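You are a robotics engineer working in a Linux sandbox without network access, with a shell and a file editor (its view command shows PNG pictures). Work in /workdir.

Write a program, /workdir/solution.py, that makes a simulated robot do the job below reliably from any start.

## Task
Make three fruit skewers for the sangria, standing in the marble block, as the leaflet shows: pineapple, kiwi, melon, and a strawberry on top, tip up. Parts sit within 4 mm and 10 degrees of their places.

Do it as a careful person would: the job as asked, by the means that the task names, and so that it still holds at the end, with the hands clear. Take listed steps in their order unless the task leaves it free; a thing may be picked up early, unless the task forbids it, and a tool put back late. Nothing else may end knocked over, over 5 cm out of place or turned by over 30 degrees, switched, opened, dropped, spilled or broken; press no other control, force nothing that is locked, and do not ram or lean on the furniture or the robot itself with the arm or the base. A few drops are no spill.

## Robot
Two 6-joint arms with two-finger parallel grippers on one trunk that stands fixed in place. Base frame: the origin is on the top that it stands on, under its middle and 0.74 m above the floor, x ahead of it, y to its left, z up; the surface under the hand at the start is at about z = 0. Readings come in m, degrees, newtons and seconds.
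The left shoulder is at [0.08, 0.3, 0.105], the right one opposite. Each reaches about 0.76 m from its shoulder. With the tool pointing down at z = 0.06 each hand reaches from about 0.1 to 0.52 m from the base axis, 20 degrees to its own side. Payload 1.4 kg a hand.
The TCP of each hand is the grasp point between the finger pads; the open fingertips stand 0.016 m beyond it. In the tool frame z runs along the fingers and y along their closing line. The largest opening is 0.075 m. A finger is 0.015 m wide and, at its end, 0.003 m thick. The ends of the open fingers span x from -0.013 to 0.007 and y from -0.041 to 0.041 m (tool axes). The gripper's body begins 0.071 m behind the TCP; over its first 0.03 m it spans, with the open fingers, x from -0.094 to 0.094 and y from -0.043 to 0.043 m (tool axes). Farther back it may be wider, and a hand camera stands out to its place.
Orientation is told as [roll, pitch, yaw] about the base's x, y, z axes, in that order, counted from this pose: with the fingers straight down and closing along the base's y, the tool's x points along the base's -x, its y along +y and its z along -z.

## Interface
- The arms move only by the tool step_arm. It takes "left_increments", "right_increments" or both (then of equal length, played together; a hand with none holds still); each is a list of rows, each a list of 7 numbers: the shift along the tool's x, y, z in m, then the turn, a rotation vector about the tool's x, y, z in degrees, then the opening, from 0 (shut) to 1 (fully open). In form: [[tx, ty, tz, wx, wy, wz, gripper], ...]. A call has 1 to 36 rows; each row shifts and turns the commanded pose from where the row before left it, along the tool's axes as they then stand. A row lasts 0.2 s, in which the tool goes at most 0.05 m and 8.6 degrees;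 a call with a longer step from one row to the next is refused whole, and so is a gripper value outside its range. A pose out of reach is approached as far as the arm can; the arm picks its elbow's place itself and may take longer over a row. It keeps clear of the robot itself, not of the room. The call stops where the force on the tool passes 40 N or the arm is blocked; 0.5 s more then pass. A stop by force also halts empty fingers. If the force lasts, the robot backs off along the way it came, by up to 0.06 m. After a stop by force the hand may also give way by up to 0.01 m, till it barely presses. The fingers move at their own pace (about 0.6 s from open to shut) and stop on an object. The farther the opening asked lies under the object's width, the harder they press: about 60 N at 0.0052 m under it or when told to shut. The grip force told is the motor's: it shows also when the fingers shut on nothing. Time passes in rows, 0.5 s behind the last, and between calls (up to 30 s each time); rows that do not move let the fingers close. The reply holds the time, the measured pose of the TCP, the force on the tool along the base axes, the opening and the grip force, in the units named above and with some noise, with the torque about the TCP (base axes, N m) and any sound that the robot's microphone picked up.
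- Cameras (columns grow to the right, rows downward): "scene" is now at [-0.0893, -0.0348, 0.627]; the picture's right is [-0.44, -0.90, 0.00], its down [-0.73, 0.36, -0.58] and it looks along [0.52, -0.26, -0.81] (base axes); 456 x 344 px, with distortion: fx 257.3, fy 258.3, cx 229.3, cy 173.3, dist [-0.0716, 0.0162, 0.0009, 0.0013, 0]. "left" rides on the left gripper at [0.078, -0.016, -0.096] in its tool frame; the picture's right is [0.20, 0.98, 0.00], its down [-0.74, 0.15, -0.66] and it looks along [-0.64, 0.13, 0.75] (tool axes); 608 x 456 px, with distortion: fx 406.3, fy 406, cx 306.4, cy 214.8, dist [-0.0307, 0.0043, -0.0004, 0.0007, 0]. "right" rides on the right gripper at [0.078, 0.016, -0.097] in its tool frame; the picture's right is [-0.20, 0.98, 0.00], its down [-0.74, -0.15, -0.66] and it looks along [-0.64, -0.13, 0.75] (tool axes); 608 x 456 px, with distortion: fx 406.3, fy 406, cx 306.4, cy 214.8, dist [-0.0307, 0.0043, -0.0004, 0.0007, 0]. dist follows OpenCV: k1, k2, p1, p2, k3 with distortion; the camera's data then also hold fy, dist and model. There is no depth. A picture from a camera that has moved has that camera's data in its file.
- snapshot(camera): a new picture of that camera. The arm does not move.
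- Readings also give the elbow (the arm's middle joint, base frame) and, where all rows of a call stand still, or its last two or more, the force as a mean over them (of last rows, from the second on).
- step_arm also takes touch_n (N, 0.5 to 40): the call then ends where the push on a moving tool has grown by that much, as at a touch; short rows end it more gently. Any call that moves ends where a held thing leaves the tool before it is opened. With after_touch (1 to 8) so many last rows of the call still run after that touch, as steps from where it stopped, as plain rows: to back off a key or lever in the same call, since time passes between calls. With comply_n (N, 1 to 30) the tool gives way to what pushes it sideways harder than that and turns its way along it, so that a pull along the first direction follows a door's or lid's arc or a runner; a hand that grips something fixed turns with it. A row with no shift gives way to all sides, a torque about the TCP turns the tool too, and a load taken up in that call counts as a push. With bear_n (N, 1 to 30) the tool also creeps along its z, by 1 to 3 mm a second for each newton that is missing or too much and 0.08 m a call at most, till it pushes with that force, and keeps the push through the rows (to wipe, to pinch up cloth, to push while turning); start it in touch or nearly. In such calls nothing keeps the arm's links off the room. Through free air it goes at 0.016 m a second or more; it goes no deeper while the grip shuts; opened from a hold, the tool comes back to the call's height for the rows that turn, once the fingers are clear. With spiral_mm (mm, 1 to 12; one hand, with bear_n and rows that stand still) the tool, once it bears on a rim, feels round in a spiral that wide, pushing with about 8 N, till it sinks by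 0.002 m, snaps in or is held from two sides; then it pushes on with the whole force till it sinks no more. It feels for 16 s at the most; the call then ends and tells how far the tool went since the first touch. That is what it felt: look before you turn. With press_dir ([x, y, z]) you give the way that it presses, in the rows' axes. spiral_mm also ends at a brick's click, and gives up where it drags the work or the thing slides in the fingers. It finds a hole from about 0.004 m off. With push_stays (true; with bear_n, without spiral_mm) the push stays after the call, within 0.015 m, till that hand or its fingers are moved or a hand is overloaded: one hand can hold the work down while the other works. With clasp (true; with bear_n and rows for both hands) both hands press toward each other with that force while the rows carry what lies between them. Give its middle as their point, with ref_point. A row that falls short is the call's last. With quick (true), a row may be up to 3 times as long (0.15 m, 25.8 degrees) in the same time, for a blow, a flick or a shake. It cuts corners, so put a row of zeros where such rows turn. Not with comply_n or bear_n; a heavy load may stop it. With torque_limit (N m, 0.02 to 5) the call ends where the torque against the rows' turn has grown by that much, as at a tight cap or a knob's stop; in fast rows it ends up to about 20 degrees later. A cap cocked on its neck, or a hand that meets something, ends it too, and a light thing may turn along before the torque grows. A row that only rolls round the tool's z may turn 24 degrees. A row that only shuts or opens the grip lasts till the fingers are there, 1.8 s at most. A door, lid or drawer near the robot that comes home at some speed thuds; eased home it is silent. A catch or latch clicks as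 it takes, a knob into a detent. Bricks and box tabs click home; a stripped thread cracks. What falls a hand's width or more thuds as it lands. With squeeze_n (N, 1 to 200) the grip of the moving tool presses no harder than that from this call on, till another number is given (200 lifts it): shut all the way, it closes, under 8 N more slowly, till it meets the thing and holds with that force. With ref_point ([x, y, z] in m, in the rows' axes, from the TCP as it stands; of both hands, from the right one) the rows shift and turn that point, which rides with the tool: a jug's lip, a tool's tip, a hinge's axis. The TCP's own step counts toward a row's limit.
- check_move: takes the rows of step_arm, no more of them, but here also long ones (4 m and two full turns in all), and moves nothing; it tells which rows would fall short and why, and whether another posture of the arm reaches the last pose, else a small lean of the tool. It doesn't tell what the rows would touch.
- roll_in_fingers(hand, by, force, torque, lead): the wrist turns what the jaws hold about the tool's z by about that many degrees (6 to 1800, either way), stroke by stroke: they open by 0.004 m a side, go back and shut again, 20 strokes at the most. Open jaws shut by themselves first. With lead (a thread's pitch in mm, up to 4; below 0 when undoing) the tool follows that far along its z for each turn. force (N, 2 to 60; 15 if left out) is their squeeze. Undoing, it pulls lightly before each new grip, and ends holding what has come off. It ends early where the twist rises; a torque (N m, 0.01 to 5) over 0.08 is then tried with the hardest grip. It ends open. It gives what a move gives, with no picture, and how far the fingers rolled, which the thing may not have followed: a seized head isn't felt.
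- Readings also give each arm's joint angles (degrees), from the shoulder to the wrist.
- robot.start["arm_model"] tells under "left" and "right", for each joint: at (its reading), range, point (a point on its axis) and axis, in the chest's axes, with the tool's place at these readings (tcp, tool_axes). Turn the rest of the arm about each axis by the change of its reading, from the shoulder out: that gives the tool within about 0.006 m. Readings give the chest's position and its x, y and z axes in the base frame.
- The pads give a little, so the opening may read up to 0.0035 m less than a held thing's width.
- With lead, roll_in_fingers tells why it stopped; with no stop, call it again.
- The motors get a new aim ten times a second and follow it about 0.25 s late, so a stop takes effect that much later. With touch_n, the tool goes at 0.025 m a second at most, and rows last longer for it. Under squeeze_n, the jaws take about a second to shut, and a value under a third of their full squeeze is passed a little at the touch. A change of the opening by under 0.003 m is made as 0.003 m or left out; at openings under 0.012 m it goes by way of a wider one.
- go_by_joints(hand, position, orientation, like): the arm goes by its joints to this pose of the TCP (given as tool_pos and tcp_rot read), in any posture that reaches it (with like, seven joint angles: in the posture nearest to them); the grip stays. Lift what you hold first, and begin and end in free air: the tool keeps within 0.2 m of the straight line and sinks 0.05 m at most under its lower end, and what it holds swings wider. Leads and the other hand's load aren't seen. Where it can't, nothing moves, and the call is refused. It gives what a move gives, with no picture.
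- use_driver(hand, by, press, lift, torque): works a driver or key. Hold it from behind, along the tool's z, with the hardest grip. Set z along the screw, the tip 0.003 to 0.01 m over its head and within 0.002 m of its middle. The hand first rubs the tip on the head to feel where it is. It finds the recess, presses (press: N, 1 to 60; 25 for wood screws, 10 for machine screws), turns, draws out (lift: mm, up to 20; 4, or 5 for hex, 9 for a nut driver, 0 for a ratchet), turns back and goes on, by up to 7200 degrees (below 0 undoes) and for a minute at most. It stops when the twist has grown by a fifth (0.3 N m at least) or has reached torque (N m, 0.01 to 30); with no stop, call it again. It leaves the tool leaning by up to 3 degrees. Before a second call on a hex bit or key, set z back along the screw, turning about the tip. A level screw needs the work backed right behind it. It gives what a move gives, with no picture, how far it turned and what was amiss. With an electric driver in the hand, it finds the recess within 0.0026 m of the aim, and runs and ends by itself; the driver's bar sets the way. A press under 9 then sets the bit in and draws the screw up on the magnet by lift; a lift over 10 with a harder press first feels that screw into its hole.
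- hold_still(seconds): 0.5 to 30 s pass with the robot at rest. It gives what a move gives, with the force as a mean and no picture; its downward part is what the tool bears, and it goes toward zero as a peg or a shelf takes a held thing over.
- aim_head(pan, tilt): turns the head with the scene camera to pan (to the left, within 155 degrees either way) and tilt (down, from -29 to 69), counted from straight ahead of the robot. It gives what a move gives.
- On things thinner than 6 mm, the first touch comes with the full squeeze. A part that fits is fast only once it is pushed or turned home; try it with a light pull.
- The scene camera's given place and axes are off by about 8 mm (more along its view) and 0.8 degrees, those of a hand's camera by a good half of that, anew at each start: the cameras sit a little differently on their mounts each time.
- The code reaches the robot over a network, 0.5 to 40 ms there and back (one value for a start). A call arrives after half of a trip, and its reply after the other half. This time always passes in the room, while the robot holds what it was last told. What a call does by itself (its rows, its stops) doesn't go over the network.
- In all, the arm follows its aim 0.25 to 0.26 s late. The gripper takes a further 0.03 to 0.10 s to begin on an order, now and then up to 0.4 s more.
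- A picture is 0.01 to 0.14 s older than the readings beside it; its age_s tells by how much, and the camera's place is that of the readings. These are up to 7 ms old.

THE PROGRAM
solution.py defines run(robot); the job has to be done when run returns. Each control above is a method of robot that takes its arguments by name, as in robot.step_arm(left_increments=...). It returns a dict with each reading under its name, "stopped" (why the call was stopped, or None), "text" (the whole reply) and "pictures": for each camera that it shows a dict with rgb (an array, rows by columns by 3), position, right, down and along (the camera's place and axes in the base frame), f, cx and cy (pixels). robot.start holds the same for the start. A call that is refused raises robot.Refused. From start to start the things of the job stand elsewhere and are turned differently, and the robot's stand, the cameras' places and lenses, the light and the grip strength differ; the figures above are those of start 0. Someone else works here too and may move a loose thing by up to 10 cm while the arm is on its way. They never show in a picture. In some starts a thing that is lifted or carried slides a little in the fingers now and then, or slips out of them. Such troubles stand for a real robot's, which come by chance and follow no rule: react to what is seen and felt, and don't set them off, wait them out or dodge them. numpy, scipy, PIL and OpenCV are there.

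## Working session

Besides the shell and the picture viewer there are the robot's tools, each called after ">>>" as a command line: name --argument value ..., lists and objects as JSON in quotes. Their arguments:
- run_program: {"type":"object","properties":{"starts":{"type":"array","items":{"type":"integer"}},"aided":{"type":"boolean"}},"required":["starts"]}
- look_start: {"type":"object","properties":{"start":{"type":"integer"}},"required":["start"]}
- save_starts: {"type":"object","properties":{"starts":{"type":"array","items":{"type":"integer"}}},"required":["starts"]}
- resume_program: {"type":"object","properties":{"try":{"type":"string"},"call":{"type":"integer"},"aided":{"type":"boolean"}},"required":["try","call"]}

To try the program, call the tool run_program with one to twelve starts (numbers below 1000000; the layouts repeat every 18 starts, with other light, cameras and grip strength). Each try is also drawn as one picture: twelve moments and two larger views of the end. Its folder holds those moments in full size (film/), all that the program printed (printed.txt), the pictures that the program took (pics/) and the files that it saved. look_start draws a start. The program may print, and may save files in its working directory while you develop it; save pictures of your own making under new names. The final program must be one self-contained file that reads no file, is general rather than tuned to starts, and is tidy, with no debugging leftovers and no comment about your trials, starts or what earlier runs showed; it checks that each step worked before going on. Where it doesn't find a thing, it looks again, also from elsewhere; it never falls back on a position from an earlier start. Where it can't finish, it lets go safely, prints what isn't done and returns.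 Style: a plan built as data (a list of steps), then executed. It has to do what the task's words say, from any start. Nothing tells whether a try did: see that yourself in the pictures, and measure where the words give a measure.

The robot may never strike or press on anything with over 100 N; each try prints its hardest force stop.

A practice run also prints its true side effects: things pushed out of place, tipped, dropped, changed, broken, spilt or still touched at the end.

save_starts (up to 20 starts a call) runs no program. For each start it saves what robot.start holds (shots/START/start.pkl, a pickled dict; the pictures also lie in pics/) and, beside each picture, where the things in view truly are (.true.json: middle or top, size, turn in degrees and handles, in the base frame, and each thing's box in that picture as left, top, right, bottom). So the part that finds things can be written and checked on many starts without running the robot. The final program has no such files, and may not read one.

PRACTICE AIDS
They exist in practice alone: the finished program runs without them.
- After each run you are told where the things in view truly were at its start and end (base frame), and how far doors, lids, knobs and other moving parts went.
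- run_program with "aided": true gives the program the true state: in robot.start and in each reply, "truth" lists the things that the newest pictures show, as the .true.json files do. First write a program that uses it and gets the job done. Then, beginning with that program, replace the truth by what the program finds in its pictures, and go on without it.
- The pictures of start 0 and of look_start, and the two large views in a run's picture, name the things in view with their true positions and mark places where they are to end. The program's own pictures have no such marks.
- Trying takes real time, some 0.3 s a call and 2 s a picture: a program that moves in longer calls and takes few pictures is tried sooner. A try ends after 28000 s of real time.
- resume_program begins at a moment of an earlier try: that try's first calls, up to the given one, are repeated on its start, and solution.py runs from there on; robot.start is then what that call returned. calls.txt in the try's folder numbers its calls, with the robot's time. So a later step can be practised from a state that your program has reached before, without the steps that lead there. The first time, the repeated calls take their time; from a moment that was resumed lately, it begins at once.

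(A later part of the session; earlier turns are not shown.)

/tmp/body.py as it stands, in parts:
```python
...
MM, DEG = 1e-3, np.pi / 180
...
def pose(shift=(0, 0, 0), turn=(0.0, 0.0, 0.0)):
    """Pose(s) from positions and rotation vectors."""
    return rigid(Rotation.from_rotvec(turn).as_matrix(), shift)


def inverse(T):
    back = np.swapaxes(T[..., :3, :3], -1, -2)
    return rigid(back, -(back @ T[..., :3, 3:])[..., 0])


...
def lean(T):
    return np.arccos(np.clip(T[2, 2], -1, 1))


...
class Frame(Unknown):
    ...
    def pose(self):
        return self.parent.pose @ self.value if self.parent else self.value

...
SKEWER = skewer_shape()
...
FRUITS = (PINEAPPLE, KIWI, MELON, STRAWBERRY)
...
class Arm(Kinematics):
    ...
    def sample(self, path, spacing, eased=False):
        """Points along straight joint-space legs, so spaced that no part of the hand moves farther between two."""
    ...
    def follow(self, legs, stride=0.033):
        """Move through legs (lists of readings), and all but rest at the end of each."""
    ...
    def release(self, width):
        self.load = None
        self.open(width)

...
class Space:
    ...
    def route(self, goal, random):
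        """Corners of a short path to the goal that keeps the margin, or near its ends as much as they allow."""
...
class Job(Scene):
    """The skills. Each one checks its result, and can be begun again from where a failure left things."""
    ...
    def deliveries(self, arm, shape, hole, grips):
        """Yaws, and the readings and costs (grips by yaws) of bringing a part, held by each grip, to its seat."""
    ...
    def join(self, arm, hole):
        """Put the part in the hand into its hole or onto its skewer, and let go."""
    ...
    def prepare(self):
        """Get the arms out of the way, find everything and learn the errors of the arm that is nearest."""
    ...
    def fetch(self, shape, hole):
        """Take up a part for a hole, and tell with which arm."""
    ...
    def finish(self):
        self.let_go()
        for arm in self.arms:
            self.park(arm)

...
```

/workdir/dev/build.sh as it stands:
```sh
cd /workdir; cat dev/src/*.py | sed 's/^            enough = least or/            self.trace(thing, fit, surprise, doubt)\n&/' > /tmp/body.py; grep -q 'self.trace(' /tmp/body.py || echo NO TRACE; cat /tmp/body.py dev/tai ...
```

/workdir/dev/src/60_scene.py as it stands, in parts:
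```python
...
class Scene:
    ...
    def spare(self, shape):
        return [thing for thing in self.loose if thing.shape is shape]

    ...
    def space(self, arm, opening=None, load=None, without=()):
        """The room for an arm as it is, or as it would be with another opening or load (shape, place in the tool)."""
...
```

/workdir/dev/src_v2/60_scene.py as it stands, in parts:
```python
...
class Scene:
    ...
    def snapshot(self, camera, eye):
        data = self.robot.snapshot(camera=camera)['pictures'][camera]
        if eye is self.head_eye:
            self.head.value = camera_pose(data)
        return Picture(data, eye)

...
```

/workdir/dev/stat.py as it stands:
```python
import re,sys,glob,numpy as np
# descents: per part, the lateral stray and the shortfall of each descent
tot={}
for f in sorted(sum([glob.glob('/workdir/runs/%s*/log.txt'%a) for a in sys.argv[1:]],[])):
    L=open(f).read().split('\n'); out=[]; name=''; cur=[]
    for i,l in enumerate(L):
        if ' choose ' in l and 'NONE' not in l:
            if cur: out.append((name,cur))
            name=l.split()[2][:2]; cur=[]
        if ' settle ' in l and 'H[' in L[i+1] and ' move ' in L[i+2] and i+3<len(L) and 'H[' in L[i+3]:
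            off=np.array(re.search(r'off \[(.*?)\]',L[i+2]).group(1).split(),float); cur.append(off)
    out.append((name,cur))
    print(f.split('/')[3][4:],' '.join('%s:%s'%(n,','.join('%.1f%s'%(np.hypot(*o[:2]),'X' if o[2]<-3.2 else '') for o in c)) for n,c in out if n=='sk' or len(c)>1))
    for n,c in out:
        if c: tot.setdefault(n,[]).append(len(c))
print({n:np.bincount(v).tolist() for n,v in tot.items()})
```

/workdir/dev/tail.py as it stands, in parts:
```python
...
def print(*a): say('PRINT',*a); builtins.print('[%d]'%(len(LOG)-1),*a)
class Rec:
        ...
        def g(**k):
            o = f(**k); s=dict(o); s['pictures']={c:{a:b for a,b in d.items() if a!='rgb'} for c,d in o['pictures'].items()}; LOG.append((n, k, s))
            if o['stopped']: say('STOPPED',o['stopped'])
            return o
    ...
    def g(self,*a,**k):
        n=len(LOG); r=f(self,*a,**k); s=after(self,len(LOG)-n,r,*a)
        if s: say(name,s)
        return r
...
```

>>> run_program --starts '[2004,31337,52001,77777,123456,250001,399999,500003,654321,777001,888888,999999]'

```text
start 2004: the program ran to its end; ended at 780 s after 455 calls; force stops 0; side effects: none; picture: runs/033_start2004/film.png
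truly, at the start (base frame, m): marble skewer block middle [0.233, -0.297, 0.016], turned 173.0 degrees; skewer middle [0.41, -0.273, 0.086], turned -79.0 degrees; pineapple chunk middle [0.169, -0.013, 0.015], turned 90.0 degrees; kiwi round middle [0.297, -0.536, 0.013], turned 81.0 degrees; melon ball middle [0.304, -0.105, 0.017], turned 56.0 degrees; hulled strawberry middle [0.298, -0.612, 0.021], turned 47.0 degrees; skewer middle [0.42, -0.327, 0.086], turned -79.0 degrees; pineapple chunk middle [0.161, -0.088, 0.015], turned 22.0 degrees; kiwi round middle [0.369, -0.535, 0.013], turned 13.0 degrees; melon ball middle [0.241, -0.021, 0.017], turned -12.0 degrees; hulled strawberry middle [0.37, -0.611, 0.021], turned -21.0 degrees; skewer middle [0.431, -0.381, 0.086], turned -79.0 degrees; pineapple chunk middle [0.225, -0.538, 0.015], turned -38.0 degrees; kiwi round middle [0.312, -0.029, 0.013], turned -63.0 degrees; melon ball middle [0.226, -0.613, 0.017], turned -72.0 degrees; hulled strawberry middle [0.232, -0.096, 0.021], turned -97.0 degrees
truly, at the end (base frame, m): marble skewer block middle [0.233, -0.297, 0.016], turned 173.0 degrees; skewer middle [0.308, -0.306, 0.09], turned -85.0 degrees; pineapple chunk middle [0.308, -0.306, 0.067], turned -4.0 degrees; kiwi round middle [0.234, -0.297, 0.085], turned 126.0 degrees; melon ball middle [0.308, -0.307, 0.104], turned 26.0 degrees; hulled strawberry middle [0.16, -0.289, 0.132], turned 97.0 degrees; skewer middle [0.234, -0.297, 0.09], turned -42.0 degrees; pineapple chunk middle [0.234, -0.298, 0.067], turned -8.0 degrees; kiwi round middle [0.159, -0.288, 0.085], turned 56.0 degrees; melon ball middle [0.234, -0.298, 0.104], turned -67.0 degrees; hulled strawberry middle [0.309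, -0.306, 0.132], turned 13.0 degrees; pineapple chunk middle [0.159, -0.29, 0.067], turned -4.0 degrees; kiwi round middle [0.308, -0.307, 0.085], turned -101.0 degrees; melon ball middle [0.159, -0.288, 0.104], turned -32.0 degrees; hulled strawberry middle [0.235, -0.297, 0.132], turned -138.0 degrees
[455] All three skewers are made.

start 31337: the program ran to its end; ended at 768 s after 468 calls; force stops 0; side effects: none; picture: runs/033_start31337/film.png
truly, at the start (base frame, m): marble skewer block middle [0.234, -0.405, 0.016], turned 179.0 degrees; skewer middle [0.44, -0.291, 0.086], turned -83.0 degrees; pineapple chunk middle [0.331, -0.066, 0.015], turned 93.0 degrees; kiwi round middle [0.36, -0.527, 0.013], turned 81.0 degrees; melon ball middle [0.469, -0.152, 0.017], turned 59.0 degrees; hulled strawberry middle [0.361, -0.603, 0.021], turned 47.0 degrees; skewer middle [0.447, -0.345, 0.086], turned -83.0 degrees; pineapple chunk middle [0.326, -0.142, 0.015], turned 25.0 degrees; kiwi round middle [0.432, -0.526, 0.013], turned 13.0 degrees; melon ball middle [0.403, -0.071, 0.017], turned -9.0 degrees; hulled strawberry middle [0.433, -0.602, 0.021], turned -21.0 degrees; skewer middle [0.454, -0.4, 0.086], turned -83.0 degrees; pineapple chunk middle [0.288, -0.528, 0.015], turned -38.0 degrees; kiwi round middle [0.475, -0.077, 0.013], turned -60.0 degrees; melon ball middle [0.289, -0.604, 0.017], turned -72.0 degrees; hulled strawberry middle [0.398, -0.147, 0.021], turned -94.0 degrees
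truly, at the end (base frame, m): marble skewer block middle [0.234, -0.405, 0.016], turned 179.0 degrees; pineapple chunk middle [0.309, -0.408, 0.067], turned 88.0 degrees; kiwi round middle [0.158, -0.403, 0.085], turned 27.0 degrees; melon ball middle [0.158, -0.404, 0.104], turned -9.0 degrees; hulled strawberry middle [0.234, -0.405, 0.132], turned 55.0 degrees; pineapple chunk middle [0.158, -0.404, 0.067], turned -89.0 degrees; kiwi round middle [0.31, -0.407, 0.085], turned 3.0 degrees; melon ball middle [0.234, -0.405, 0.104], turned -93.0 degrees; hulled strawberry middle [0.157, -0.404, 0.132], turned -47.0 degrees; pineapple chunk middle [0.234, -0.406, 0.067], turned 90.0 degrees; kiwi round middle [0.233, -0.406, 0.085], turned -96.0 degrees; melon ball middle [0.309, -0.408, 0.104], turned -61.0 degrees; hulled strawberry middle [0.309, -0.408, 0.132], turned -137.0 degrees
[468] All three skewers are made.

start 52001: the program ran to its end; ended at 765 s after 452 calls; force stops 0; side effects: none; picture: runs/033_start52001/film.png
truly, at the start (base frame, m): marble skewer block middle [0.234, -0.405, 0.016], turned 179.0 degrees; skewer middle [0.44, -0.291, 0.086], turned -83.0 degrees; pineapple chunk middle [0.331, -0.066, 0.015], turned 93.0 degrees; kiwi round middle [0.36, -0.527, 0.013], turned 81.0 degrees; melon ball middle [0.469, -0.152, 0.017], turned 59.0 degrees; hulled strawberry middle [0.361, -0.603, 0.021], turned 47.0 degrees; skewer middle [0.447, -0.345, 0.086], turned -83.0 degrees; pineapple chunk middle [0.326, -0.142, 0.015], turned 25.0 degrees; kiwi round middle [0.432, -0.526, 0.013], turned 13.0 degrees; melon ball middle [0.403, -0.071, 0.017], turned -9.0 degrees; hulled strawberry middle [0.433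, -0.602, 0.021], turned -21.0 degrees; skewer middle [0.454, -0.4, 0.086], turned -83.0 degrees; pineapple chunk middle [0.288, -0.528, 0.015], turned -38.0 degrees; kiwi round middle [0.475, -0.077, 0.013], turned -60.0 degrees; melon ball middle [0.289, -0.604, 0.017], turned -72.0 degrees; hulled strawberry middle [0.398, -0.147, 0.021], turned -94.0 degrees
truly, at the end (base frame, m): marble skewer block middle [0.234, -0.405, 0.016], turned 179.0 degrees; pineapple chunk middle [0.309, -0.406, 0.067], turned 89.0 degrees; kiwi round middle [0.159, -0.404, 0.085], turned 35.0 degrees; melon ball middle [0.159, -0.403, 0.104], turned -2.0 degrees; hulled strawberry middle [0.235, -0.405, 0.132], turned 52.0 degrees; pineapple chunk middle [0.159, -0.404, 0.067], turned -2.0 degrees; kiwi round middle [0.31, -0.406, 0.085], turned -1.0 degrees; melon ball middle [0.234, -0.405, 0.104], turned -88.0 degrees; hulled strawberry middle [0.16, -0.404, 0.132], turned -46.0 degrees; pineapple chunk middle [0.234, -0.405, 0.067], turned 91.0 degrees; kiwi round middle [0.235, -0.404, 0.085], turned -97.0 degrees; melon ball middle [0.309, -0.407, 0.104], turned -60.0 degrees; hulled strawberry middle [0.309, -0.407, 0.132], turned -141.0 degrees
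[452] All three skewers are made.

start 77777: the program ran to its end; ended at 751 s after 448 calls; force stops 0; side effects: none; picture: runs/033_start77777/film.png
truly, at the start (base frame, m): marble skewer block middle [0.234, -0.405, 0.016], turned 179.0 degrees; skewer middle [0.444, -0.302, 0.086], turned -82.0 degrees; pineapple chunk middle [0.331, -0.066, 0.015], turned 93.0 degrees; kiwi round middle [0.36, -0.527, 0.013], turned 81.0 degrees; melon ball middle [0.469, -0.152, 0.017], turned 59.0 degrees; hulled strawberry middle [0.361, -0.603, 0.021], turned 47.0 degrees; skewer middle [0.447, -0.345, 0.086], turned -83.0 degrees; pineapple chunk middle [0.326, -0.142, 0.015], turned 25.0 degrees; kiwi round middle [0.432, -0.526, 0.013], turned 13.0 degrees; melon ball middle [0.403, -0.071, 0.017], turned -9.0 degrees; hulled strawberry middle [0.433, -0.602, 0.021], turned -21.0 degrees; skewer middle [0.454, -0.4, 0.086], turned -83.0 degrees; pineapple chunk middle [0.288, -0.528, 0.015], turned -38.0 degrees; kiwi round middle [0.475, -0.077, 0.013], turned -60.0 degrees; melon ball middle [0.289, -0.604, 0.017], turned -72.0 degrees; hulled strawberry middle [0.398, -0.147, 0.021], turned -94.0 degrees
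truly, at the end (base frame, m): marble skewer block middle [0.234, -0.405, 0.016], turned 179.0 degrees; kiwi round middle [0.309, -0.406, 0.085], turned 66.0 degrees; melon ball middle [0.16, -0.404, 0.104], turned -3.0 degrees; hulled strawberry middle [0.234, -0.406, 0.132], turned 55.0 degrees; kiwi round middle [0.158, -0.404, 0.085], turned -28.0 degrees; melon ball middle [0.309, -0.407, 0.104], turned -76.0 degrees; hulled strawberry middle [0.158, -0.405, 0.132], turned -45.0 degrees; kiwi round middle [0.233, -0.405, 0.085], turned -99.0 degrees; melon ball middle [0.233, -0.405, 0.104], turned -70.0 degrees; hulled strawberry middle [0.31, -0.407, 0.132], turned -141.0 degrees
[448] All three skewers are made.

start 123456: the program ran to its end; ended at 747 s after 480 calls; force stops 0; side effects: none; picture: runs/033_start123456/film.png
truly, at the start (base frame, m): marble skewer block middle [0.204, -0.046, 0.016], turned -33.0 degrees; skewer middle [0.367, -0.057, 0.086], turned -83.0 degrees; pineapple chunk middle [0.202, 0.202, 0.015], turned 125.0 degrees; kiwi round middle [0.337, -0.27, 0.013], turned 80.0 degrees; melon ball middle [0.365, 0.203, 0.017], turned 91.0 degrees; hulled strawberry middle [0.338, -0.346, 0.021], turned 46.0 degrees; skewer middle [0.374, -0.112, 0.086], turned -83.0 degrees; pineapple chunk middle [0.238, 0.135, 0.015], turned 57.0 degrees; kiwi round middle [0.409, -0.269, 0.013], turned 12.0 degrees; melon ball middle [0.266, 0.236, 0.017], turned 23.0 degrees; hulled strawberry middle [0.41, -0.345, 0.021], turned -22.0 degrees; skewer middle [0.38, -0.167, 0.086], turned -83.0 degrees; pineapple chunk middle [0.265, -0.27, 0.015], turned -39.0 degrees; kiwi round middle [0.329, 0.27, 0.013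], turned -28.0 degrees; melon ball middle [0.266, -0.346, 0.017], turned -73.0 degrees; hulled strawberry middle [0.302, 0.169, 0.021], turned -62.0 degrees
truly, at the end (base frame, m): marble skewer block middle [0.204, -0.046, 0.016], turned -33.0 degrees; kiwi round middle [0.142, -0.004, 0.085], turned 155.0 degrees; melon ball middle [0.204, -0.046, 0.104], turned 112.0 degrees; hulled strawberry middle [0.141, -0.005, 0.132], turned 128.0 degrees; kiwi round middle [0.266, -0.086, 0.085], turned 64.0 degrees; hulled strawberry middle [0.204, -0.045, 0.132], turned 38.0 degrees; kiwi round middle [0.204, -0.045, 0.085], turned -31.0 degrees; melon ball middle [0.268, -0.086, 0.104], turned -59.0 degrees; hulled strawberry middle [0.266, -0.085, 0.132], turned -91.0 degrees
[480] All three skewers are made.

start 250001: the program ran to its end; ended at 754 s after 455 calls; force stops 0; side effects: none; picture: runs/033_start250001/film.png
truly, at the start (base frame, m): marble skewer block middle [0.234, -0.405, 0.016], turned 179.0 degrees; skewer middle [0.444, -0.302, 0.086], turned -82.0 degrees; pineapple chunk middle [0.331, -0.066, 0.015], turned 93.0 degrees; kiwi round middle [0.36, -0.527, 0.013], turned 81.0 degrees; melon ball middle [0.469, -0.152, 0.017], turned 59.0 degrees; hulled strawberry middle [0.361, -0.603, 0.021], turned 47.0 degrees; skewer middle [0.447, -0.345, 0.086], turned -83.0 degrees; pineapple chunk middle [0.326, -0.142, 0.015], turned 25.0 degrees; kiwi round middle [0.432, -0.526, 0.013], turned 13.0 degrees; melon ball middle [0.403, -0.071, 0.017], turned -9.0 degrees; hulled strawberry middle [0.433, -0.602, 0.021], turned -21.0 degrees; skewer middle [0.454, -0.4, 0.086], turned -83.0 degrees; pineapple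 chunk middle [0.288, -0.528, 0.015], turned -38.0 degrees; kiwi round middle [0.475, -0.077, 0.013], turned -60.0 degrees; melon ball middle [0.289, -0.604, 0.017], turned -72.0 degrees; hulled strawberry middle [0.398, -0.147, 0.021], turned -94.0 degrees
truly, at the end (base frame, m): marble skewer block middle [0.234, -0.405, 0.016], turned 179.0 degrees; skewer middle [0.159, -0.405, 0.09], turned -148.0 degrees; pineapple chunk middle [0.309, -0.407, 0.067], turned 90.0 degrees; kiwi round middle [0.31, -0.408, 0.085], turned 65.0 degrees; melon ball middle [0.16, -0.404, 0.104], turned 3.0 degrees; hulled strawberry middle [0.234, -0.407, 0.132], turned 50.0 degrees; skewer middle [0.234, -0.406, 0.09], turned 158.0 degrees; pineapple chunk middle [0.159, -0.405, 0.067], turned -3.0 degrees; kiwi round middle [0.159, -0.404, 0.085], turned -27.0 degrees; melon ball middle [0.309, -0.406, 0.104], turned -76.0 degrees; hulled strawberry middle [0.159, -0.405, 0.132], turned -38.0 degrees; skewer middle [0.309, -0.407, 0.09], turned -118.0 degrees; pineapple chunk middle [0.233, -0.406, 0.067], turned 91.0 degrees; kiwi round middle [0.234, -0.405, 0.085], turned -95.0 degrees; melon ball middle [0.233, -0.406, 0.104], turned -70.0 degrees; hulled strawberry middle [0.31, -0.407, 0.132], turned -143.0 degrees
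[455] All three skewers are made.

start 399999: the program ran to its end; ended at 868 s after 513 calls; force stops 0; side effects: none; picture: runs/033_start399999/film.png
truly, at the start (base frame, m): marble skewer block middle [0.188, -0.065, 0.016], turned 141.0 degrees; skewer middle [0.388, -0.024, 0.086], turned -87.0 degrees; pineapple chunk middle [0.226, 0.298, 0.015], turned 70.0 degrees; kiwi round middle [0.324, -0.26, 0.013], turned 90.0 degrees; melon ball middle [0.319, 0.164, 0.017], turned 36.0 degrees; hulled strawberry middle [0.338, -0.334, 0.021], turned 56.0 degrees; skewer middle [0.392, -0.079, 0.086], turned -87.0 degrees; pineapple chunk middle [0.191, 0.23, 0.015], turned 2.0 degrees; kiwi round middle [0.395, -0.247, 0.013], turned 22.0 degrees; melon ball middle [0.29, 0.265, 0.017], turned -32.0 degrees; hulled strawberry middle [0.409, -0.322, 0.021], turned -12.0 degrees; skewer middle [0.395, -0.133, 0.086], turned -87.0 degrees; pineapple chunk middle [0.253, -0.272, 0.015], turned -29.0 degrees; kiwi round middle [0.354, 0.232, 0.013], turned -83.0 degrees; melon ball middle [0.267, -0.347, 0.017], turned -63.0 degrees; hulled strawberry middle [0.255, 0.197, 0.021], turned -117.0 degrees
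truly, at the end (base frame, m): marble skewer block middle [0.188, -0.065, 0.016], turned 141.0 degrees; skewer middle [0.246, -0.112, 0.09], turned -49.0 degrees; pineapple chunk middle [0.245, -0.113, 0.067], turned 48.0 degrees; kiwi round middle [0.187, -0.064, 0.085], turned 155.0 degrees; melon ball middle [0.131, -0.016, 0.104], turned -14.0 degrees; hulled strawberry middle [0.129, -0.017, 0.132], turned 143.0 degrees; skewer middle [0.187, -0.065, 0.09], turned -93.0 degrees; pineapple chunk middle [0.188, -0.065, 0.067], turned -38.0 degrees; kiwi round middle [0.13, -0.017, 0.085], turned 92.0 degrees; melon ball middle [0.187, -0.064, 0.104], turned -124.0 degrees; hulled strawberry middle [0.245, -0.112, 0.132], turned 30.0 degrees; skewer middle [0.13, -0.017, 0.09], turned -95.0 degrees; pineapple chunk middle [0.13, -0.017, 0.067], turned 53.0 degrees; kiwi round middle [0.245, -0.112, 0.085], turned -128.0 degrees; melon ball middle [0.246, -0.112, 0.104], turned -50.0 degrees; hulled strawberry middle [0.187, -0.064, 0.132], turned -125.0 degrees
[468] strawberry 3: the strawberry is not where it was thought to be
[513] All three skewers are made.

start 500003: the program ran to its end; ended at 796 s after 469 calls; force stops 0; side effects: none; picture: runs/033_start500003/film.png
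truly, at the start (base frame, m): marble skewer block middle [0.234, -0.405, 0.016], turned 179.0 degrees; skewer middle [0.44, -0.291, 0.086], turned -83.0 degrees; pineapple chunk middle [0.331, -0.066, 0.015], turned 93.0 degrees; kiwi round middle [0.36, -0.527, 0.013], turned 81.0 degrees; melon ball middle [0.469, -0.152, 0.017], turned 59.0 degrees; hulled strawberry middle [0.361, -0.603, 0.021], turned 47.0 degrees; skewer middle [0.447, -0.345, 0.086], turned -83.0 degrees; pineapple chunk middle [0.326, -0.142, 0.015], turned 25.0 degrees; kiwi round middle [0.432, -0.526, 0.013], turned 13.0 degrees; melon ball middle [0.403, -0.071, 0.017], turned -9.0 degrees; hulled strawberry middle [0.433, -0.602, 0.021], turned -21.0 degrees; skewer middle [0.454, -0.4, 0.086], turned -83.0 degrees; pineapple chunk middle [0.288, -0.528, 0.015], turned -38.0 degrees; kiwi round middle [0.475, -0.077, 0.013], turned -60.0 degrees; melon ball middle [0.289, -0.604, 0.017], turned -72.0 degrees; hulled strawberry middle [0.398, -0.147, 0.021], turned -94.0 degrees
truly, at the end (base frame, m): marble skewer block middle [0.234, -0.405, 0.016], turned 179.0 degrees; pineapple chunk middle [0.309, -0.407, 0.067], turned 91.0 degrees; kiwi round middle [0.159, -0.404, 0.085], turned 32.0 degrees; melon ball middle [0.159, -0.405, 0.104], turned 4.0 degrees; hulled strawberry middle [0.234, -0.407, 0.132], turned 57.0 degrees; pineapple chunk middle [0.159, -0.405, 0.067], turned -3.0 degrees; kiwi round middle [0.235, -0.405, 0.085], turned -2.0 degrees; melon ball middle [0.234, -0.406, 0.104], turned -92.0 degrees; hulled strawberry middle [0.158, -0.405, 0.132], turned -44.0 degrees; pineapple chunk middle [0.235, -0.405, 0.067], turned 91.0 degrees; kiwi round middle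 [0.308, -0.407, 0.085], turned -91.0 degrees; melon ball middle [0.309, -0.407, 0.104], turned -57.0 degrees; hulled strawberry middle [0.309, -0.406, 0.132], turned -142.0 degrees
[469] All three skewers are made.

start 654321: the program ran to its end; ended at 868 s after 509 calls; force stops 0; side effects: none; picture: runs/033_start654321/film.png
truly, at the start (base frame, m): marble skewer block middle [0.188, -0.065, 0.016], turned 141.0 degrees; skewer middle [0.388, -0.024, 0.086], turned -87.0 degrees; pineapple chunk middle [0.226, 0.298, 0.015], turned 70.0 degrees; kiwi round middle [0.324, -0.26, 0.013], turned 90.0 degrees; melon ball middle [0.319, 0.164, 0.017], turned 36.0 degrees; hulled strawberry middle [0.338, -0.334, 0.021], turned 56.0 degrees; skewer middle [0.392, -0.079, 0.086], turned -87.0 degrees; pineapple chunk middle [0.191, 0.23, 0.015], turned 2.0 degrees; kiwi round middle [0.395, -0.247, 0.013], turned 22.0 degrees; melon ball middle [0.29, 0.265, 0.017], turned -32.0 degrees; hulled strawberry middle [0.409, -0.322, 0.021], turned -12.0 degrees; skewer middle [0.395, -0.133, 0.086], turned -87.0 degrees; pineapple chunk middle [0.253, -0.272, 0.015], turned -29.0 degrees; kiwi round middle [0.354, 0.232, 0.013], turned -83.0 degrees; melon ball middle [0.267, -0.347, 0.017], turned -63.0 degrees; hulled strawberry middle [0.255, 0.197, 0.021], turned -117.0 degrees
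truly, at the end (base frame, m): marble skewer block middle [0.188, -0.065, 0.016], turned 141.0 degrees; skewer middle [0.246, -0.112, 0.09], turned -127.0 degrees; pineapple chunk middle [0.245, -0.113, 0.067], turned 51.0 degrees; kiwi round middle [0.189, -0.064, 0.085], turned 156.0 degrees; melon ball middle [0.129, -0.016, 0.104], turned -16.0 degrees; hulled strawberry middle [0.188, -0.065, 0.132], turned 119.0 degrees; skewer middle [0.188, -0.065, 0.09], turned -94.0 degrees; pineapple chunk middle [0.188, -0.064, 0.067], turned -38.0 degrees; kiwi round middle [0.13, -0.017, 0.085], turned 92.0 degrees; melon ball middle [0.189, -0.065, 0.104], turned -127.0 degrees; hulled strawberry middle [0.246, -0.112, 0.132], turned 35.0 degrees; skewer middle [0.13, -0.017, 0.09], turned -95.0 degrees; pineapple chunk middle [0.131, -0.017, 0.067], turned 48.0 degrees; kiwi round middle [0.245, -0.112, 0.085], turned -127.0 degrees; melon ball middle [0.245, -0.111, 0.104], turned -50.0 degrees; hulled strawberry middle [0.13, -0.017, 0.132], turned -109.0 degrees
[509] All three skewers are made.

start 777001: the program ran to its end; ended at 785 s after 479 calls; force stops 0; side effects: none; picture: runs/033_start777001/film.png
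truly, at the start (base frame, m): marble skewer block middle [0.265, -0.296, 0.016], turned -51.0 degrees; skewer middle [0.423, -0.256, 0.086], turned -77.0 degrees; pineapple chunk middle [0.227, -0.008, 0.015], turned 85.0 degrees; kiwi round middle [0.323, -0.538, 0.013], turned 99.0 degrees; melon ball middle [0.352, -0.112, 0.017], turned 51.0 degrees; hulled strawberry middle [0.348, -0.61, 0.021], turned 65.0 degrees; skewer middle [0.435, -0.309, 0.086], turned -77.0 degrees; pineapple chunk middle [0.212, -0.082, 0.015], turned 17.0 degrees; kiwi round middle [0.391, -0.515, 0.013], turned 31.0 degrees; melon ball middle [0.298, -0.023, 0.017], turned -17.0 degrees; hulled strawberry middle [0.416, -0.586, 0.021], turned -3.0 degrees; skewer middle [0.447, -0.363, 0.086], turned -77.0 degrees; pineapple chunk middle [0.255, -0.562, 0.015], turned -20.0 degrees; kiwi round middle [0.368, -0.038, 0.013], turned -68.0 degrees; melon ball middle [0.28, -0.634, 0.017], turned -54.0 degrees; hulled strawberry middle [0.282, -0.097, 0.021], turned -102.0 degrees
truly, at the end (base frame, m): marble skewer block middle [0.265, -0.296, 0.016], turned -51.0 degrees; kiwi round middle [0.266, -0.297, 0.085], turned 123.0 degrees; melon ball middle [0.266, -0.296, 0.104], turned 29.0 degrees; hulled strawberry middle [0.218, -0.238, 0.132], turned 132.0 degrees; skewer middle [0.266, -0.296, 0.09], turned -83.0 degrees; kiwi round middle [0.219, -0.237, 0.085], turned 83.0 degrees; melon ball middle [0.313, -0.355, 0.104], turned -80.0 degrees; hulled strawberry middle [0.266, -0.296, 0.132], turned 18.0 degrees; pineapple chunk middle [0.218, -0.237, 0.067], turned 38.0 degrees; kiwi round middle [0.312, -0.355, 0.085], turned -111.0 degrees; melon ball middle [0.217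, -0.237, 0.104], turned 33.0 degrees; hulled strawberry middle [0.313, -0.354, 0.132], turned -147.0 degrees
[479] All three skewers are made.

start 888888: the program ran to its end; ended at 855 s after 529 calls; force stops 0; side effects: none; picture: runs/033_start888888/film.png
truly, at the start (base frame, m): marble skewer block middle [0.204, -0.046, 0.016], turned -33.0 degrees; skewer middle [0.367, -0.057, 0.086], turned -83.0 degrees; pineapple chunk middle [0.202, 0.202, 0.015], turned 125.0 degrees; kiwi round middle [0.337, -0.27, 0.013], turned 80.0 degrees; melon ball middle [0.365, 0.203, 0.017], turned 91.0 degrees; hulled strawberry middle [0.338, -0.346, 0.021], turned 46.0 degrees; skewer middle [0.374, -0.112, 0.086], turned -83.0 degrees; pineapple chunk middle [0.238, 0.135, 0.015], turned 57.0 degrees; kiwi round middle [0.409, -0.269, 0.013], turned 12.0 degrees; melon ball middle [0.266, 0.236, 0.017], turned 23.0 degrees; hulled strawberry middle [0.41, -0.345, 0.021], turned -22.0 degrees; skewer middle [0.38, -0.167, 0.086], turned -83.0 degrees; pineapple chunk middle [0.265, -0.27, 0.015], turned -39.0 degrees; kiwi round middle [0.329, 0.27, 0.013], turned -28.0 degrees; melon ball middle [0.266, -0.346, 0.017], turned -73.0 degrees; hulled strawberry middle [0.302, 0.169, 0.021], turned -62.0 degrees
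truly, at the end (base frame, m): marble skewer block middle [0.204, -0.046, 0.016], turned -33.0 degrees; skewer middle [0.203, -0.046, 0.09], turned -73.0 degrees; pineapple chunk middle [0.265, -0.087, 0.067], turned 150.0 degrees; kiwi round middle [0.141, -0.005, 0.085], turned 155.0 degrees; melon ball middle [0.142, -0.005, 0.104], turned 20.0 degrees; hulled strawberry middle [0.142, -0.004, 0.132], turned 128.0 degrees; skewer middle [0.266, -0.086, 0.09], turned -134.0 degrees; kiwi round middle [0.265, -0.087, 0.085], turned 60.0 degrees; melon ball middle [0.267, -0.086, 0.104], turned -47.0 degrees; hulled strawberry middle [0.203, -0.046, 0.132], turned 34.0 degrees; skewer middle [0.141, -0.005, 0.09], turned -21.0 degrees; pineapple chunk middle [0.203, -0.047, 0.067], turned 58.0 degrees; kiwi round middle [0.203, -0.046, 0.085], turned -75.0 degrees; melon ball middle [0.204, -0.046, 0.104], turned -47.0 degrees; hulled strawberry middle [0.267, -0.087, 0.132], turned -72.0 degrees
[122] pineapple 1: the pineapple is not where it was thought to be
[529] All three skewers are made.

start 999999: the program ran to its end; ended at 1033 s after 593 calls; force stops 0; side effects: none; picture: runs/033_start999999/film.png
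truly, at the start (base frame, m): marble skewer block middle [0.275, -0.04, 0.016], turned 174.0 degrees; skewer middle [0.463, 0.034, 0.086], turned -92.0 degrees; pineapple chunk middle [0.227, 0.254, 0.015], turned 127.0 degrees; kiwi round middle [0.241, -0.248, 0.013], turned 85.0 degrees; melon ball middle [0.39, 0.26, 0.017], turned 93.0 degrees; hulled strawberry middle [0.248, -0.324, 0.021], turned 51.0 degrees; skewer middle [0.46, -0.021, 0.086], turned -92.0 degrees; pineapple chunk middle [0.265, 0.188, 0.015], turned 59.0 degrees; kiwi round middle [0.313, -0.242, 0.013], turned 17.0 degrees; melon ball middle [0.29, 0.29, 0.017], turned 25.0 degrees; hulled strawberry middle [0.319, -0.318, 0.021], turned -17.0 degrees; skewer middle [0.458, -0.076, 0.086], turned -92.0 degrees; pineapple chunk middle [0.169, -0.255, 0.015], turned -34.0 degrees; kiwi round middle [0.352, 0.326, 0.013], turned -26.0 degrees; melon ball middle [0.176, -0.331, 0.017], turned -68.0 degrees; hulled strawberry middle [0.328, 0.224, 0.021], turned -60.0 degrees
truly, at the end (base frame, m): marble skewer block middle [0.275, -0.04, 0.016], turned 174.0 degrees; skewer middle [0.2, -0.032, 0.09], turned -127.0 degrees; pineapple chunk middle [0.2, -0.031, 0.067], turned -8.0 degrees; kiwi round middle [0.201, -0.032, 0.085], turned 84.0 degrees; melon ball middle [0.275, -0.04, 0.104], turned 32.0 degrees; hulled strawberry middle [0.201, -0.031, 0.132], turned 75.0 degrees; skewer middle [0.275, -0.04, 0.09], turned -109.0 degrees; pineapple chunk middle [0.275, -0.04, 0.067], turned 82.0 degrees; kiwi round middle [0.276, -0.04, 0.085], turned 73.0 degrees; melon ball middle [0.351, -0.047, 0.104], turned -41.0 degrees; hulled strawberry middle [0.351, -0.048, 0.132],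 turned 47.0 degrees; skewer middle [0.35, -0.048, 0.09], turned -127.0 degrees; pineapple chunk middle [0.349, -0.048, 0.067], turned -5.0 degrees; kiwi round middle [0.349, -0.047, 0.085], turned -90.0 degrees; melon ball middle [0.2, -0.033, 0.104], turned 40.0 degrees; hulled strawberry middle [0.275, -0.039, 0.132], turned -101.0 degrees
[593] All three skewers are made.
```

```bash
cd /workdir && for r in 033_start399999 033_start888888; do n=$(grep PRINT runs/$r/log.txt | head -1 | cut -d' ' -f1); awk -v n=$n '$1>=n-3 && $1<=n+22' runs/$r/log.txt | grep -v '  move' | cut -c1-210; echo; done; grep -h -A12 "PRINT.*\(pineapple\|kiwi\|melon\|strawberry\) is not where" runs/02[0-8]*/log.txt | grep discover | cut -c1-150 | grep "('" | head -30
```

```text
465   look r bl 0.98/209 c2 | sk 0.97/28 c1 | st 0.98/64 p0.8 c1 | me 1.00/22 p0.9 c0 | st 0.98/47 p0.8 c0 | me 1.00/47 p0.9 c0 | sk 0.84/52 c2 | 
465 choose strawberry hole 2 right at [ 393. -322.    5.] tilt 30 t=1175s
468   look r bl hid| st 0.24/23 p0.3 c27 st? 0.34/32 p0.2 c35 st? 0.49/53 p0.4 c23 X| 
468 PRINT strawberry 3: the strawberry is not where it was thought to be
470   look r bl hid| 
470   discover st 0.99/73 p0.7 c0 | [('st', [335.0, -321.0])]
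470 choose strawberry hole 2 right at [ 335. -321.    5.] tilt 24 t=1190s
473   look r bl hid| st 0.97/95 p0.7 c2 | 
475   look r bl hid| st 0.96/109 p0.6 c1 | 
484 settle 2 calls, left [-0.5  1.6  0.5]
486 shut [(30.6, 3.9), (30.6, 4.0)]
489   look r st 0.86/102 p0.7 c0 | bl hid| sk 0.89/70 c4 | me 1.00/47 p0.9 c1 | ho 0.97/221 c0 | H[-0.5  0.  -0.8] -24

122 PRINT pineapple 1: the pineapple is not where it was thought to be
124   look r bl hid| pi 1.00/74 p1.0 c0 | st 0.98/60 p0.8 c0 | me 1.00/48 p1.0 c0 | me 1.00/49 p1.0 c0 | 
124   discover pi 1.00/64 p1.0 c0 | [('pi', [197.0, 202.0])]
124 choose pineapple hole 0 right at [233. 134.   5.] tilt 12 t=323s
127   look r bl hid| pi 0.99/100 p1.0 c1 | pi 0.98/89 p1.0 c0 | st 1.00/73 p0.8 c1 | me 1.00/33 p1.0 c0 | me 1.00/30 p1.0 c1 | 
129   look r bl hid| pi 0.97/120 p0.9 c4 | pi 0.96/108 p1.0 c0 | st 0.98/64 p0.7 c0 | me 1.00/25 p0.8 c0 | me hid| 
134 settle 1 calls, left [-0.2 -0.4  0.3]
136 shut [(28.1, 5.1), (28.1, 5.3)]
139   look r pi 0.86/89 p0.8 c0 | bl 1.00/102 c0 | sk 0.96/117 c1 | sk 0.91/182 c3 | pi 1.00/53 p1.0 c1 | st hid| me hid| H[ 0.9 -0.1 -2.6] -11

174   discover ki 0.97/75 p1.0 c1 | [('ki', [443.0, -95.0])]
168   discover pi 1.00/57 p0.9 c0 | [('pi', [299.0, -534.0])]
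199   discover pi 1.00/77 p0.9 c1 | [('pi', [200.0, 240.0])]
195   discover ki 0.99/73 p0.9 c0 | [('ki', [299.0, -35.0])]
145   discover pi 0.95/55 p1.0 c0 | [('pi', [256.0, -45.0])]
452   discover st 0.97/78 p0.7 c1 | [('st', [377.0, -116.0])]
410   discover st 1.00/41 p0.7 c0 | [('st', [295.0, -586.0])]
282   discover me 1.00/72 p1.0 c0 | [('me', [334.0, -126.0])]
398   discover me 1.00/66 p0.9 c0 | [('me', [212.0, -62.0])]
136   discover pi 0.94/63 p0.6 c1 | [('pi', [262.0, -305.0])]
145   discover pi 1.00/59 p0.6 c0 | [('pi', [249.0, -584.0])]
228   discover ki 0.99/92 p1.0 c0 | [('ki', [259.0, -285.0])]
262   discover ki 0.99/84 p0.9 c0 | [('ki', [282.0, -554.0])]
363   discover me 1.00/69 p0.7 c1 | [('me', [323.0, -555.0])]
169   discover pi 1.00/47 p1.0 c0 | [('pi', [363.0, -68.0])]
159   discover pi 0.97/58 p0.5 c0 | [('pi', [275.0, 183.0])]
375   discover me 1.00/73 p0.8 c0 | [('me', [272.0, 209.0])]
```

```bash
cd /workdir && awk '$1>=104 && $1<=124' runs/033_start888888/log.txt | cut -c1-200; python3 dev/stat.py 033
```

```text
104   move r 1 legs to [ 63.   4.  98.  68.  84. -32.] [197. -50. 128.] off [-0.8  0.7 -1.2] F [1.2, 3.3, 2.7]
105   look r sk 0.81/165 c1 | bl 1.00/174 c4 | sk 0.87/189 c6 | sk 0.93/249 c4 | pi hid| st hid| H[ 1.2 -0.1 -0.1] -8
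106   move r 1 legs to [ 63.   4. 101.  64.  84. -32.] [198. -50. 114.] off [-0.7  0.8 -1.2] F [-0.8, -0.2, 2.7]
108   move r 1 legs to [ 65.  10.  87.  73.  85. -30.] [198. -22. 149.] off [-1.1 -0.9  0.6] F [-0.5, -4.0, -3.6]
109   move r 2 legs to [ 41. -25. 115.  72.  69. -54.] [ 189. -154.  161.] off [-1.3  0.3  0.8] F [1.3, 3.0, 2.9]
110   look r bl 0.98/249 c0 | sk 0.85/160 c1 | sk 0.90/179 c2 | sk 0.86/92 c0 | pi 0.95/37 p0.9 c1 | st hid| 
110 choose pineapple hole 0 right at [197. 202.   5.] tilt 24 t=290s
112   move r 2 legs to [ 79.  43.  51.  65. 105.  40.] [170. 185.  96.] off [ 0.3 -3.  -2.1] F [-0.9, -9.2, -3.1]
113   look r bl hid| pi 0.97/97 p1.0 c1 | pi 1.00/103 p0.9 c2 | me 0.98/60 p1.0 c0 | st 0.98/56 p0.8 c1 | ki 0.97/58 p0.9 c0 | 
114   move r 1 legs to [ 78.  47.  55.  57. 104.  38.] [184. 194.  49.] off [-0.4  0.6 -1.4] F [-1.2, 0.3, 1.8]
115   look r bl hid| pi 0.97/114 p0.9 c0 | pi 0.98/122 p0.9 c1 | me 1.00/69 p0.9 c0 | st 1.00/34 p0.9 c0 | ki 0.79/42 p1.0 c1 | 
116   move r 1 legs to [ 78.  46.  57.  55. 104.  38.] [186. 195.  42.] off [-0.4 -0.   2.3] F [-0.8, 0.9, 0.0]
117   move r 1 legs to [ 77.  47.  56.  55. 104.  38.] [188. 195.  37.] off [-0.3  1.4  2.1] F [-0.7, -2.1, 0.6]
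118   move r 1 legs to [ 77.  48.  56.  54. 104.  38.] [190. 197.  35.] off [-0.6  0.4 -0.6] F [-0.9, 0.2, 1.4]
119   move r 1 legs to [ 77.  48.  56.  54. 104.  38.] [192. 200.  29.] off [ 0.4 -2.1  0.6] F [-1.6, -8.8, -2.0]
120   move r 1 legs to [ 77.  49.  56.  54. 104.  38.] [193. 200.  29.] off [ 0.5 -0.5 -3.5] F [-1.0, -3.9, 0.5]
122   move r 1 legs to [ 78.  47.  55.  57. 104.  38.] [187. 192.  46.] off [1.6 1.7 2. ] F [1.4, 3.8, -1.5]
122 PRINT pineapple 1: the pineapple is not where it was thought to be
123   move r 2 legs to [76. 20. 74. 65. 88. -4.] [154.  80. 150.] off [-1.3 -0.5 -2.5] F [2.7, 5.7, 2.5]
124   look r bl hid| pi 1.00/74 p1.0 c0 | st 0.98/60 p0.8 c0 | me 1.00/48 p1.0 c0 | me 1.00/49 p1.0 c0 | 
124   discover pi 1.00/64 p1.0 c0 | [('pi', [197.0, 202.0])]
124 choose pineapple hole 0 right at [233. 134.   5.] tilt 12 t=323s
start123456 sk:0.8 sk:0.7 sk:0.3
start2004 sk:0.5 sk:0.4 sk:0.5
start250001 sk:1.6 sk:0.5 sk:0.7
start31337 sk:1.2 sk:1.1X,1.5 sk:0.4
start399999 sk:1.3 sk:1.5X,3.1 sk:0.7
start500003 sk:1.0 sk:0.9 sk:1.2
start52001 sk:1.4 sk:0.5 sk:0.7
start654321 sk:1.0 sk:0.6 sk:0.9
start777001 sk:1.3 sk:0.4 sk:0.6
start77777 sk:0.7 sk:0.4 sk:1.0
start888888 sk:0.4 sk:0.9 sk:1.1 ki:0.4X,1.3
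start999999 sk:0.2 sk:0.5 sk:0.2 ki:0.8X,0.1 st:1.6X,2.7
{'sk': [0, 34, 2], 'pi': [0, 36], 'ki': [0, 34, 2], 'me': [0, 36], 'st': [0, 35, 1]}
```

```bash
cd /workdir && cat > dev/droptest.py <<'E'

# practice only: drop every fruit somewhere on its way
def _run(robot):
    job=Job(robot); job.prepare(); g=np.random.default_rng(int(abs(job.block.pose[0,3])*1e5))
    for hole in range(3):
        s=job.spare(SKEWER)[0]; arm=job.fetch(SKEWER,job.order[hole]); job.join(arm,job.order[hole])
    for shape in FRUITS[::-1]:
        for hole in job.order:
            try:
                arm=job.fetch(shape,hole); part=arm.load
                yaws,q,costs=job.deliveries(arm,shape,hole,inverse(part.value)[None])
                path=arm.sample([arm.q]+job.space(arm).route(q[costs[0].argmin()],job.random),0.033,True)[0]
                k=max(2,int(g.uniform(0.1,0.85)*len(path))); arm.follow([list(path[1:k])])
                builtins.print(shape.name,(part.pose[:3,3]/MM).round(),round(lean(part.pose)/DEG))
                arm.release(0.06)
            except Trouble as t: builtins.print(t)
    job.finish(); robot.snapshot(camera='scene')
E
bash dev/build.sh dev/droptest.py
```

```text
(no output)
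```

>>> run_program --starts '[3,13]'

```text
start 3: the program ran to its end; ended at 580 s after 318 calls; force stops 0; side effects: none; picture: runs/034_start3/film.png
truly, at the start (base frame, m): marble skewer block middle [0.188, -0.065, 0.016], turned 141.0 degrees; skewer middle [0.388, -0.024, 0.086], turned -87.0 degrees; pineapple chunk middle [0.226, 0.298, 0.015], turned 70.0 degrees; kiwi round middle [0.324, -0.26, 0.013], turned 90.0 degrees; melon ball middle [0.319, 0.164, 0.017], turned 36.0 degrees; hulled strawberry middle [0.338, -0.334, 0.021], turned 56.0 degrees; skewer middle [0.392, -0.079, 0.086], turned -87.0 degrees; pineapple chunk middle [0.191, 0.23, 0.015], turned 2.0 degrees; kiwi round middle [0.395, -0.247, 0.013], turned 22.0 degrees; melon ball middle [0.29, 0.265, 0.017], turned -32.0 degrees; hulled strawberry middle [0.409, -0.322, 0.021], turned -12.0 degrees; skewer middle [0.395, -0.133, 0.086], turned -87.0 degrees; pineapple chunk middle [0.253, -0.272, 0.015], turned -29.0 degrees; kiwi round middle [0.354, 0.232, 0.013], turned -83.0 degrees; melon ball middle [0.267, -0.347, 0.017], turned -63.0 degrees; hulled strawberry middle [0.255, 0.197, 0.021], turned -117.0 degrees
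truly, at the end (base frame, m): marble skewer block middle [0.188, -0.065, 0.016], turned 141.0 degrees; skewer middle [0.245, -0.112, 0.09], turned -66.0 degrees; pineapple chunk middle [0.29, 0.025, 0.01], turned 58.0 degrees; kiwi round middle [0.152, -0.028, 0.04], turned 146.0 degrees; melon ball middle [0.259, 0.095, 0.012], turned 41.0 degrees; hulled strawberry middle [0.36, -0.283, 0.021], turned 63.0 degrees; skewer middle [0.188, -0.065, 0.09], turned -92.0 degrees; pineapple chunk middle [0.187, 0.227, 0.015], turned 3.0 degrees; kiwi round middle [0.393, -0.231, 0.013], turned 24.0 degrees; melon ball middle [0.29, 0.265, 0.017], turned -32.0 degrees; hulled strawberry middle [-0.008, -0.089, 0.014], turned -112.0 degrees; skewer middle [0.125, -0.015, 0.09], turned -96.0 degrees; pineapple chunk middle [0.265, -0.293, 0.015], turned -31.0 degrees; kiwi round middle [0.357, 0.224, 0.013], turned -85.0 degrees; melon ball middle [0.339, -0.34, 0.017], turned -62.0 degrees; hulled strawberry middle [0.17, 0.083, 0.016], turned -101.0 degrees
strawberry [192. -27. 256.] 6
strawberry [108. -63. 285.] 8
strawberry [ 345. -285.  106.] 1
melon [222. 117. 137.] 1
the melon is not where it was thought to be
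the melon is not where it was thought to be
kiwi [ 379. -233.   59.] 0
kiwi [145. -21. 250.] 2
kiwi [343. 223.  56.] 1
pineapple [173. 227.  62.] 0
pineapple [ 251. -296.  156.] 15
pineapple [275.  23. 199.] 0

start 13: the program ran to its end; ended at 450 s after 296 calls; force stops 0; side effects: none; picture: runs/034_start13/film.png
truly, at the start (base frame, m): marble skewer block middle [0.265, -0.296, 0.016], turned -51.0 degrees; skewer middle [0.423, -0.256, 0.086], turned -77.0 degrees; pineapple chunk middle [0.227, -0.008, 0.015], turned 85.0 degrees; kiwi round middle [0.323, -0.538, 0.013], turned 99.0 degrees; melon ball middle [0.352, -0.112, 0.017], turned 51.0 degrees; hulled strawberry middle [0.348, -0.61, 0.021], turned 65.0 degrees; skewer middle [0.435, -0.309, 0.086], turned -77.0 degrees; pineapple chunk middle [0.212, -0.082, 0.015], turned 17.0 degrees; kiwi round middle [0.391, -0.515, 0.013], turned 31.0 degrees; melon ball middle [0.298, -0.023, 0.017], turned -17.0 degrees; hulled strawberry middle [0.416, -0.586, 0.021], turned -3.0 degrees; skewer middle [0.447, -0.363, 0.086], turned -77.0 degrees; pineapple chunk middle [0.255, -0.562, 0.015], turned -20.0 degrees; kiwi round middle [0.368, -0.038, 0.013], turned -68.0 degrees; melon ball middle [0.28, -0.634, 0.017], turned -54.0 degrees; hulled strawberry middle [0.282, -0.097, 0.021], turned -102.0 degrees
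truly, at the end (base frame, m): marble skewer block middle [0.265, -0.296, 0.016], turned -51.0 degrees; skewer middle [0.313, -0.355, 0.09], turned -97.0 degrees; pineapple chunk middle [0.288, -0.065, 0.015], turned 71.0 degrees; kiwi round middle [0.332, -0.519, 0.022], turned 105.0 degrees; melon ball middle [0.317, -0.178, 0.012], turned -81.0 degrees; hulled strawberry middle [0.326, -0.591, 0.021], turned 68.0 degrees; skewer middle [0.266, -0.296, 0.09], turned -81.0 degrees; pineapple chunk middle [0.342, -0.263, 0.01], turned 19.0 degrees; kiwi round middle [0.358, -0.496, 0.016], turned 38.0 degrees; melon ball middle [0.319, -0.08, 0.017], turned -24.0 degrees; hulled strawberry middle [0.416, -0.586, 0.021], turned -3.0 degrees; skewer middle [0.218, -0.238, 0.09], turned -46.0 degrees; pineapple chunk middle [0.253, -0.541, 0.015], turned -7.0 degrees; kiwi round middle [0.382, -0.106, 0.017], turned -77.0 degrees; melon ball middle [0.296, -0.583, 0.017], turned -43.0 degrees; hulled strawberry middle [0.353, -0.356, 0.048], turned -159.0 degrees
strawberry [ 354. -358.  248.] 1
the strawberry is not where it was thought to be
the strawberry is not where it was thought to be
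melon [ 301. -588.   86.] 1
melon [319. -81.  91.] 0
melon [ 262. -215.  204.] 8
kiwi [ 385. -109.  108.] 1
kiwi [ 353. -492.  130.] 3
kiwi [ 336. -520.   82.] 1
pineapple [298. -64.  88.] 2
pineapple [ 342. -268.  179.] 12
pineapple [ 254. -544.  118.] 0
```

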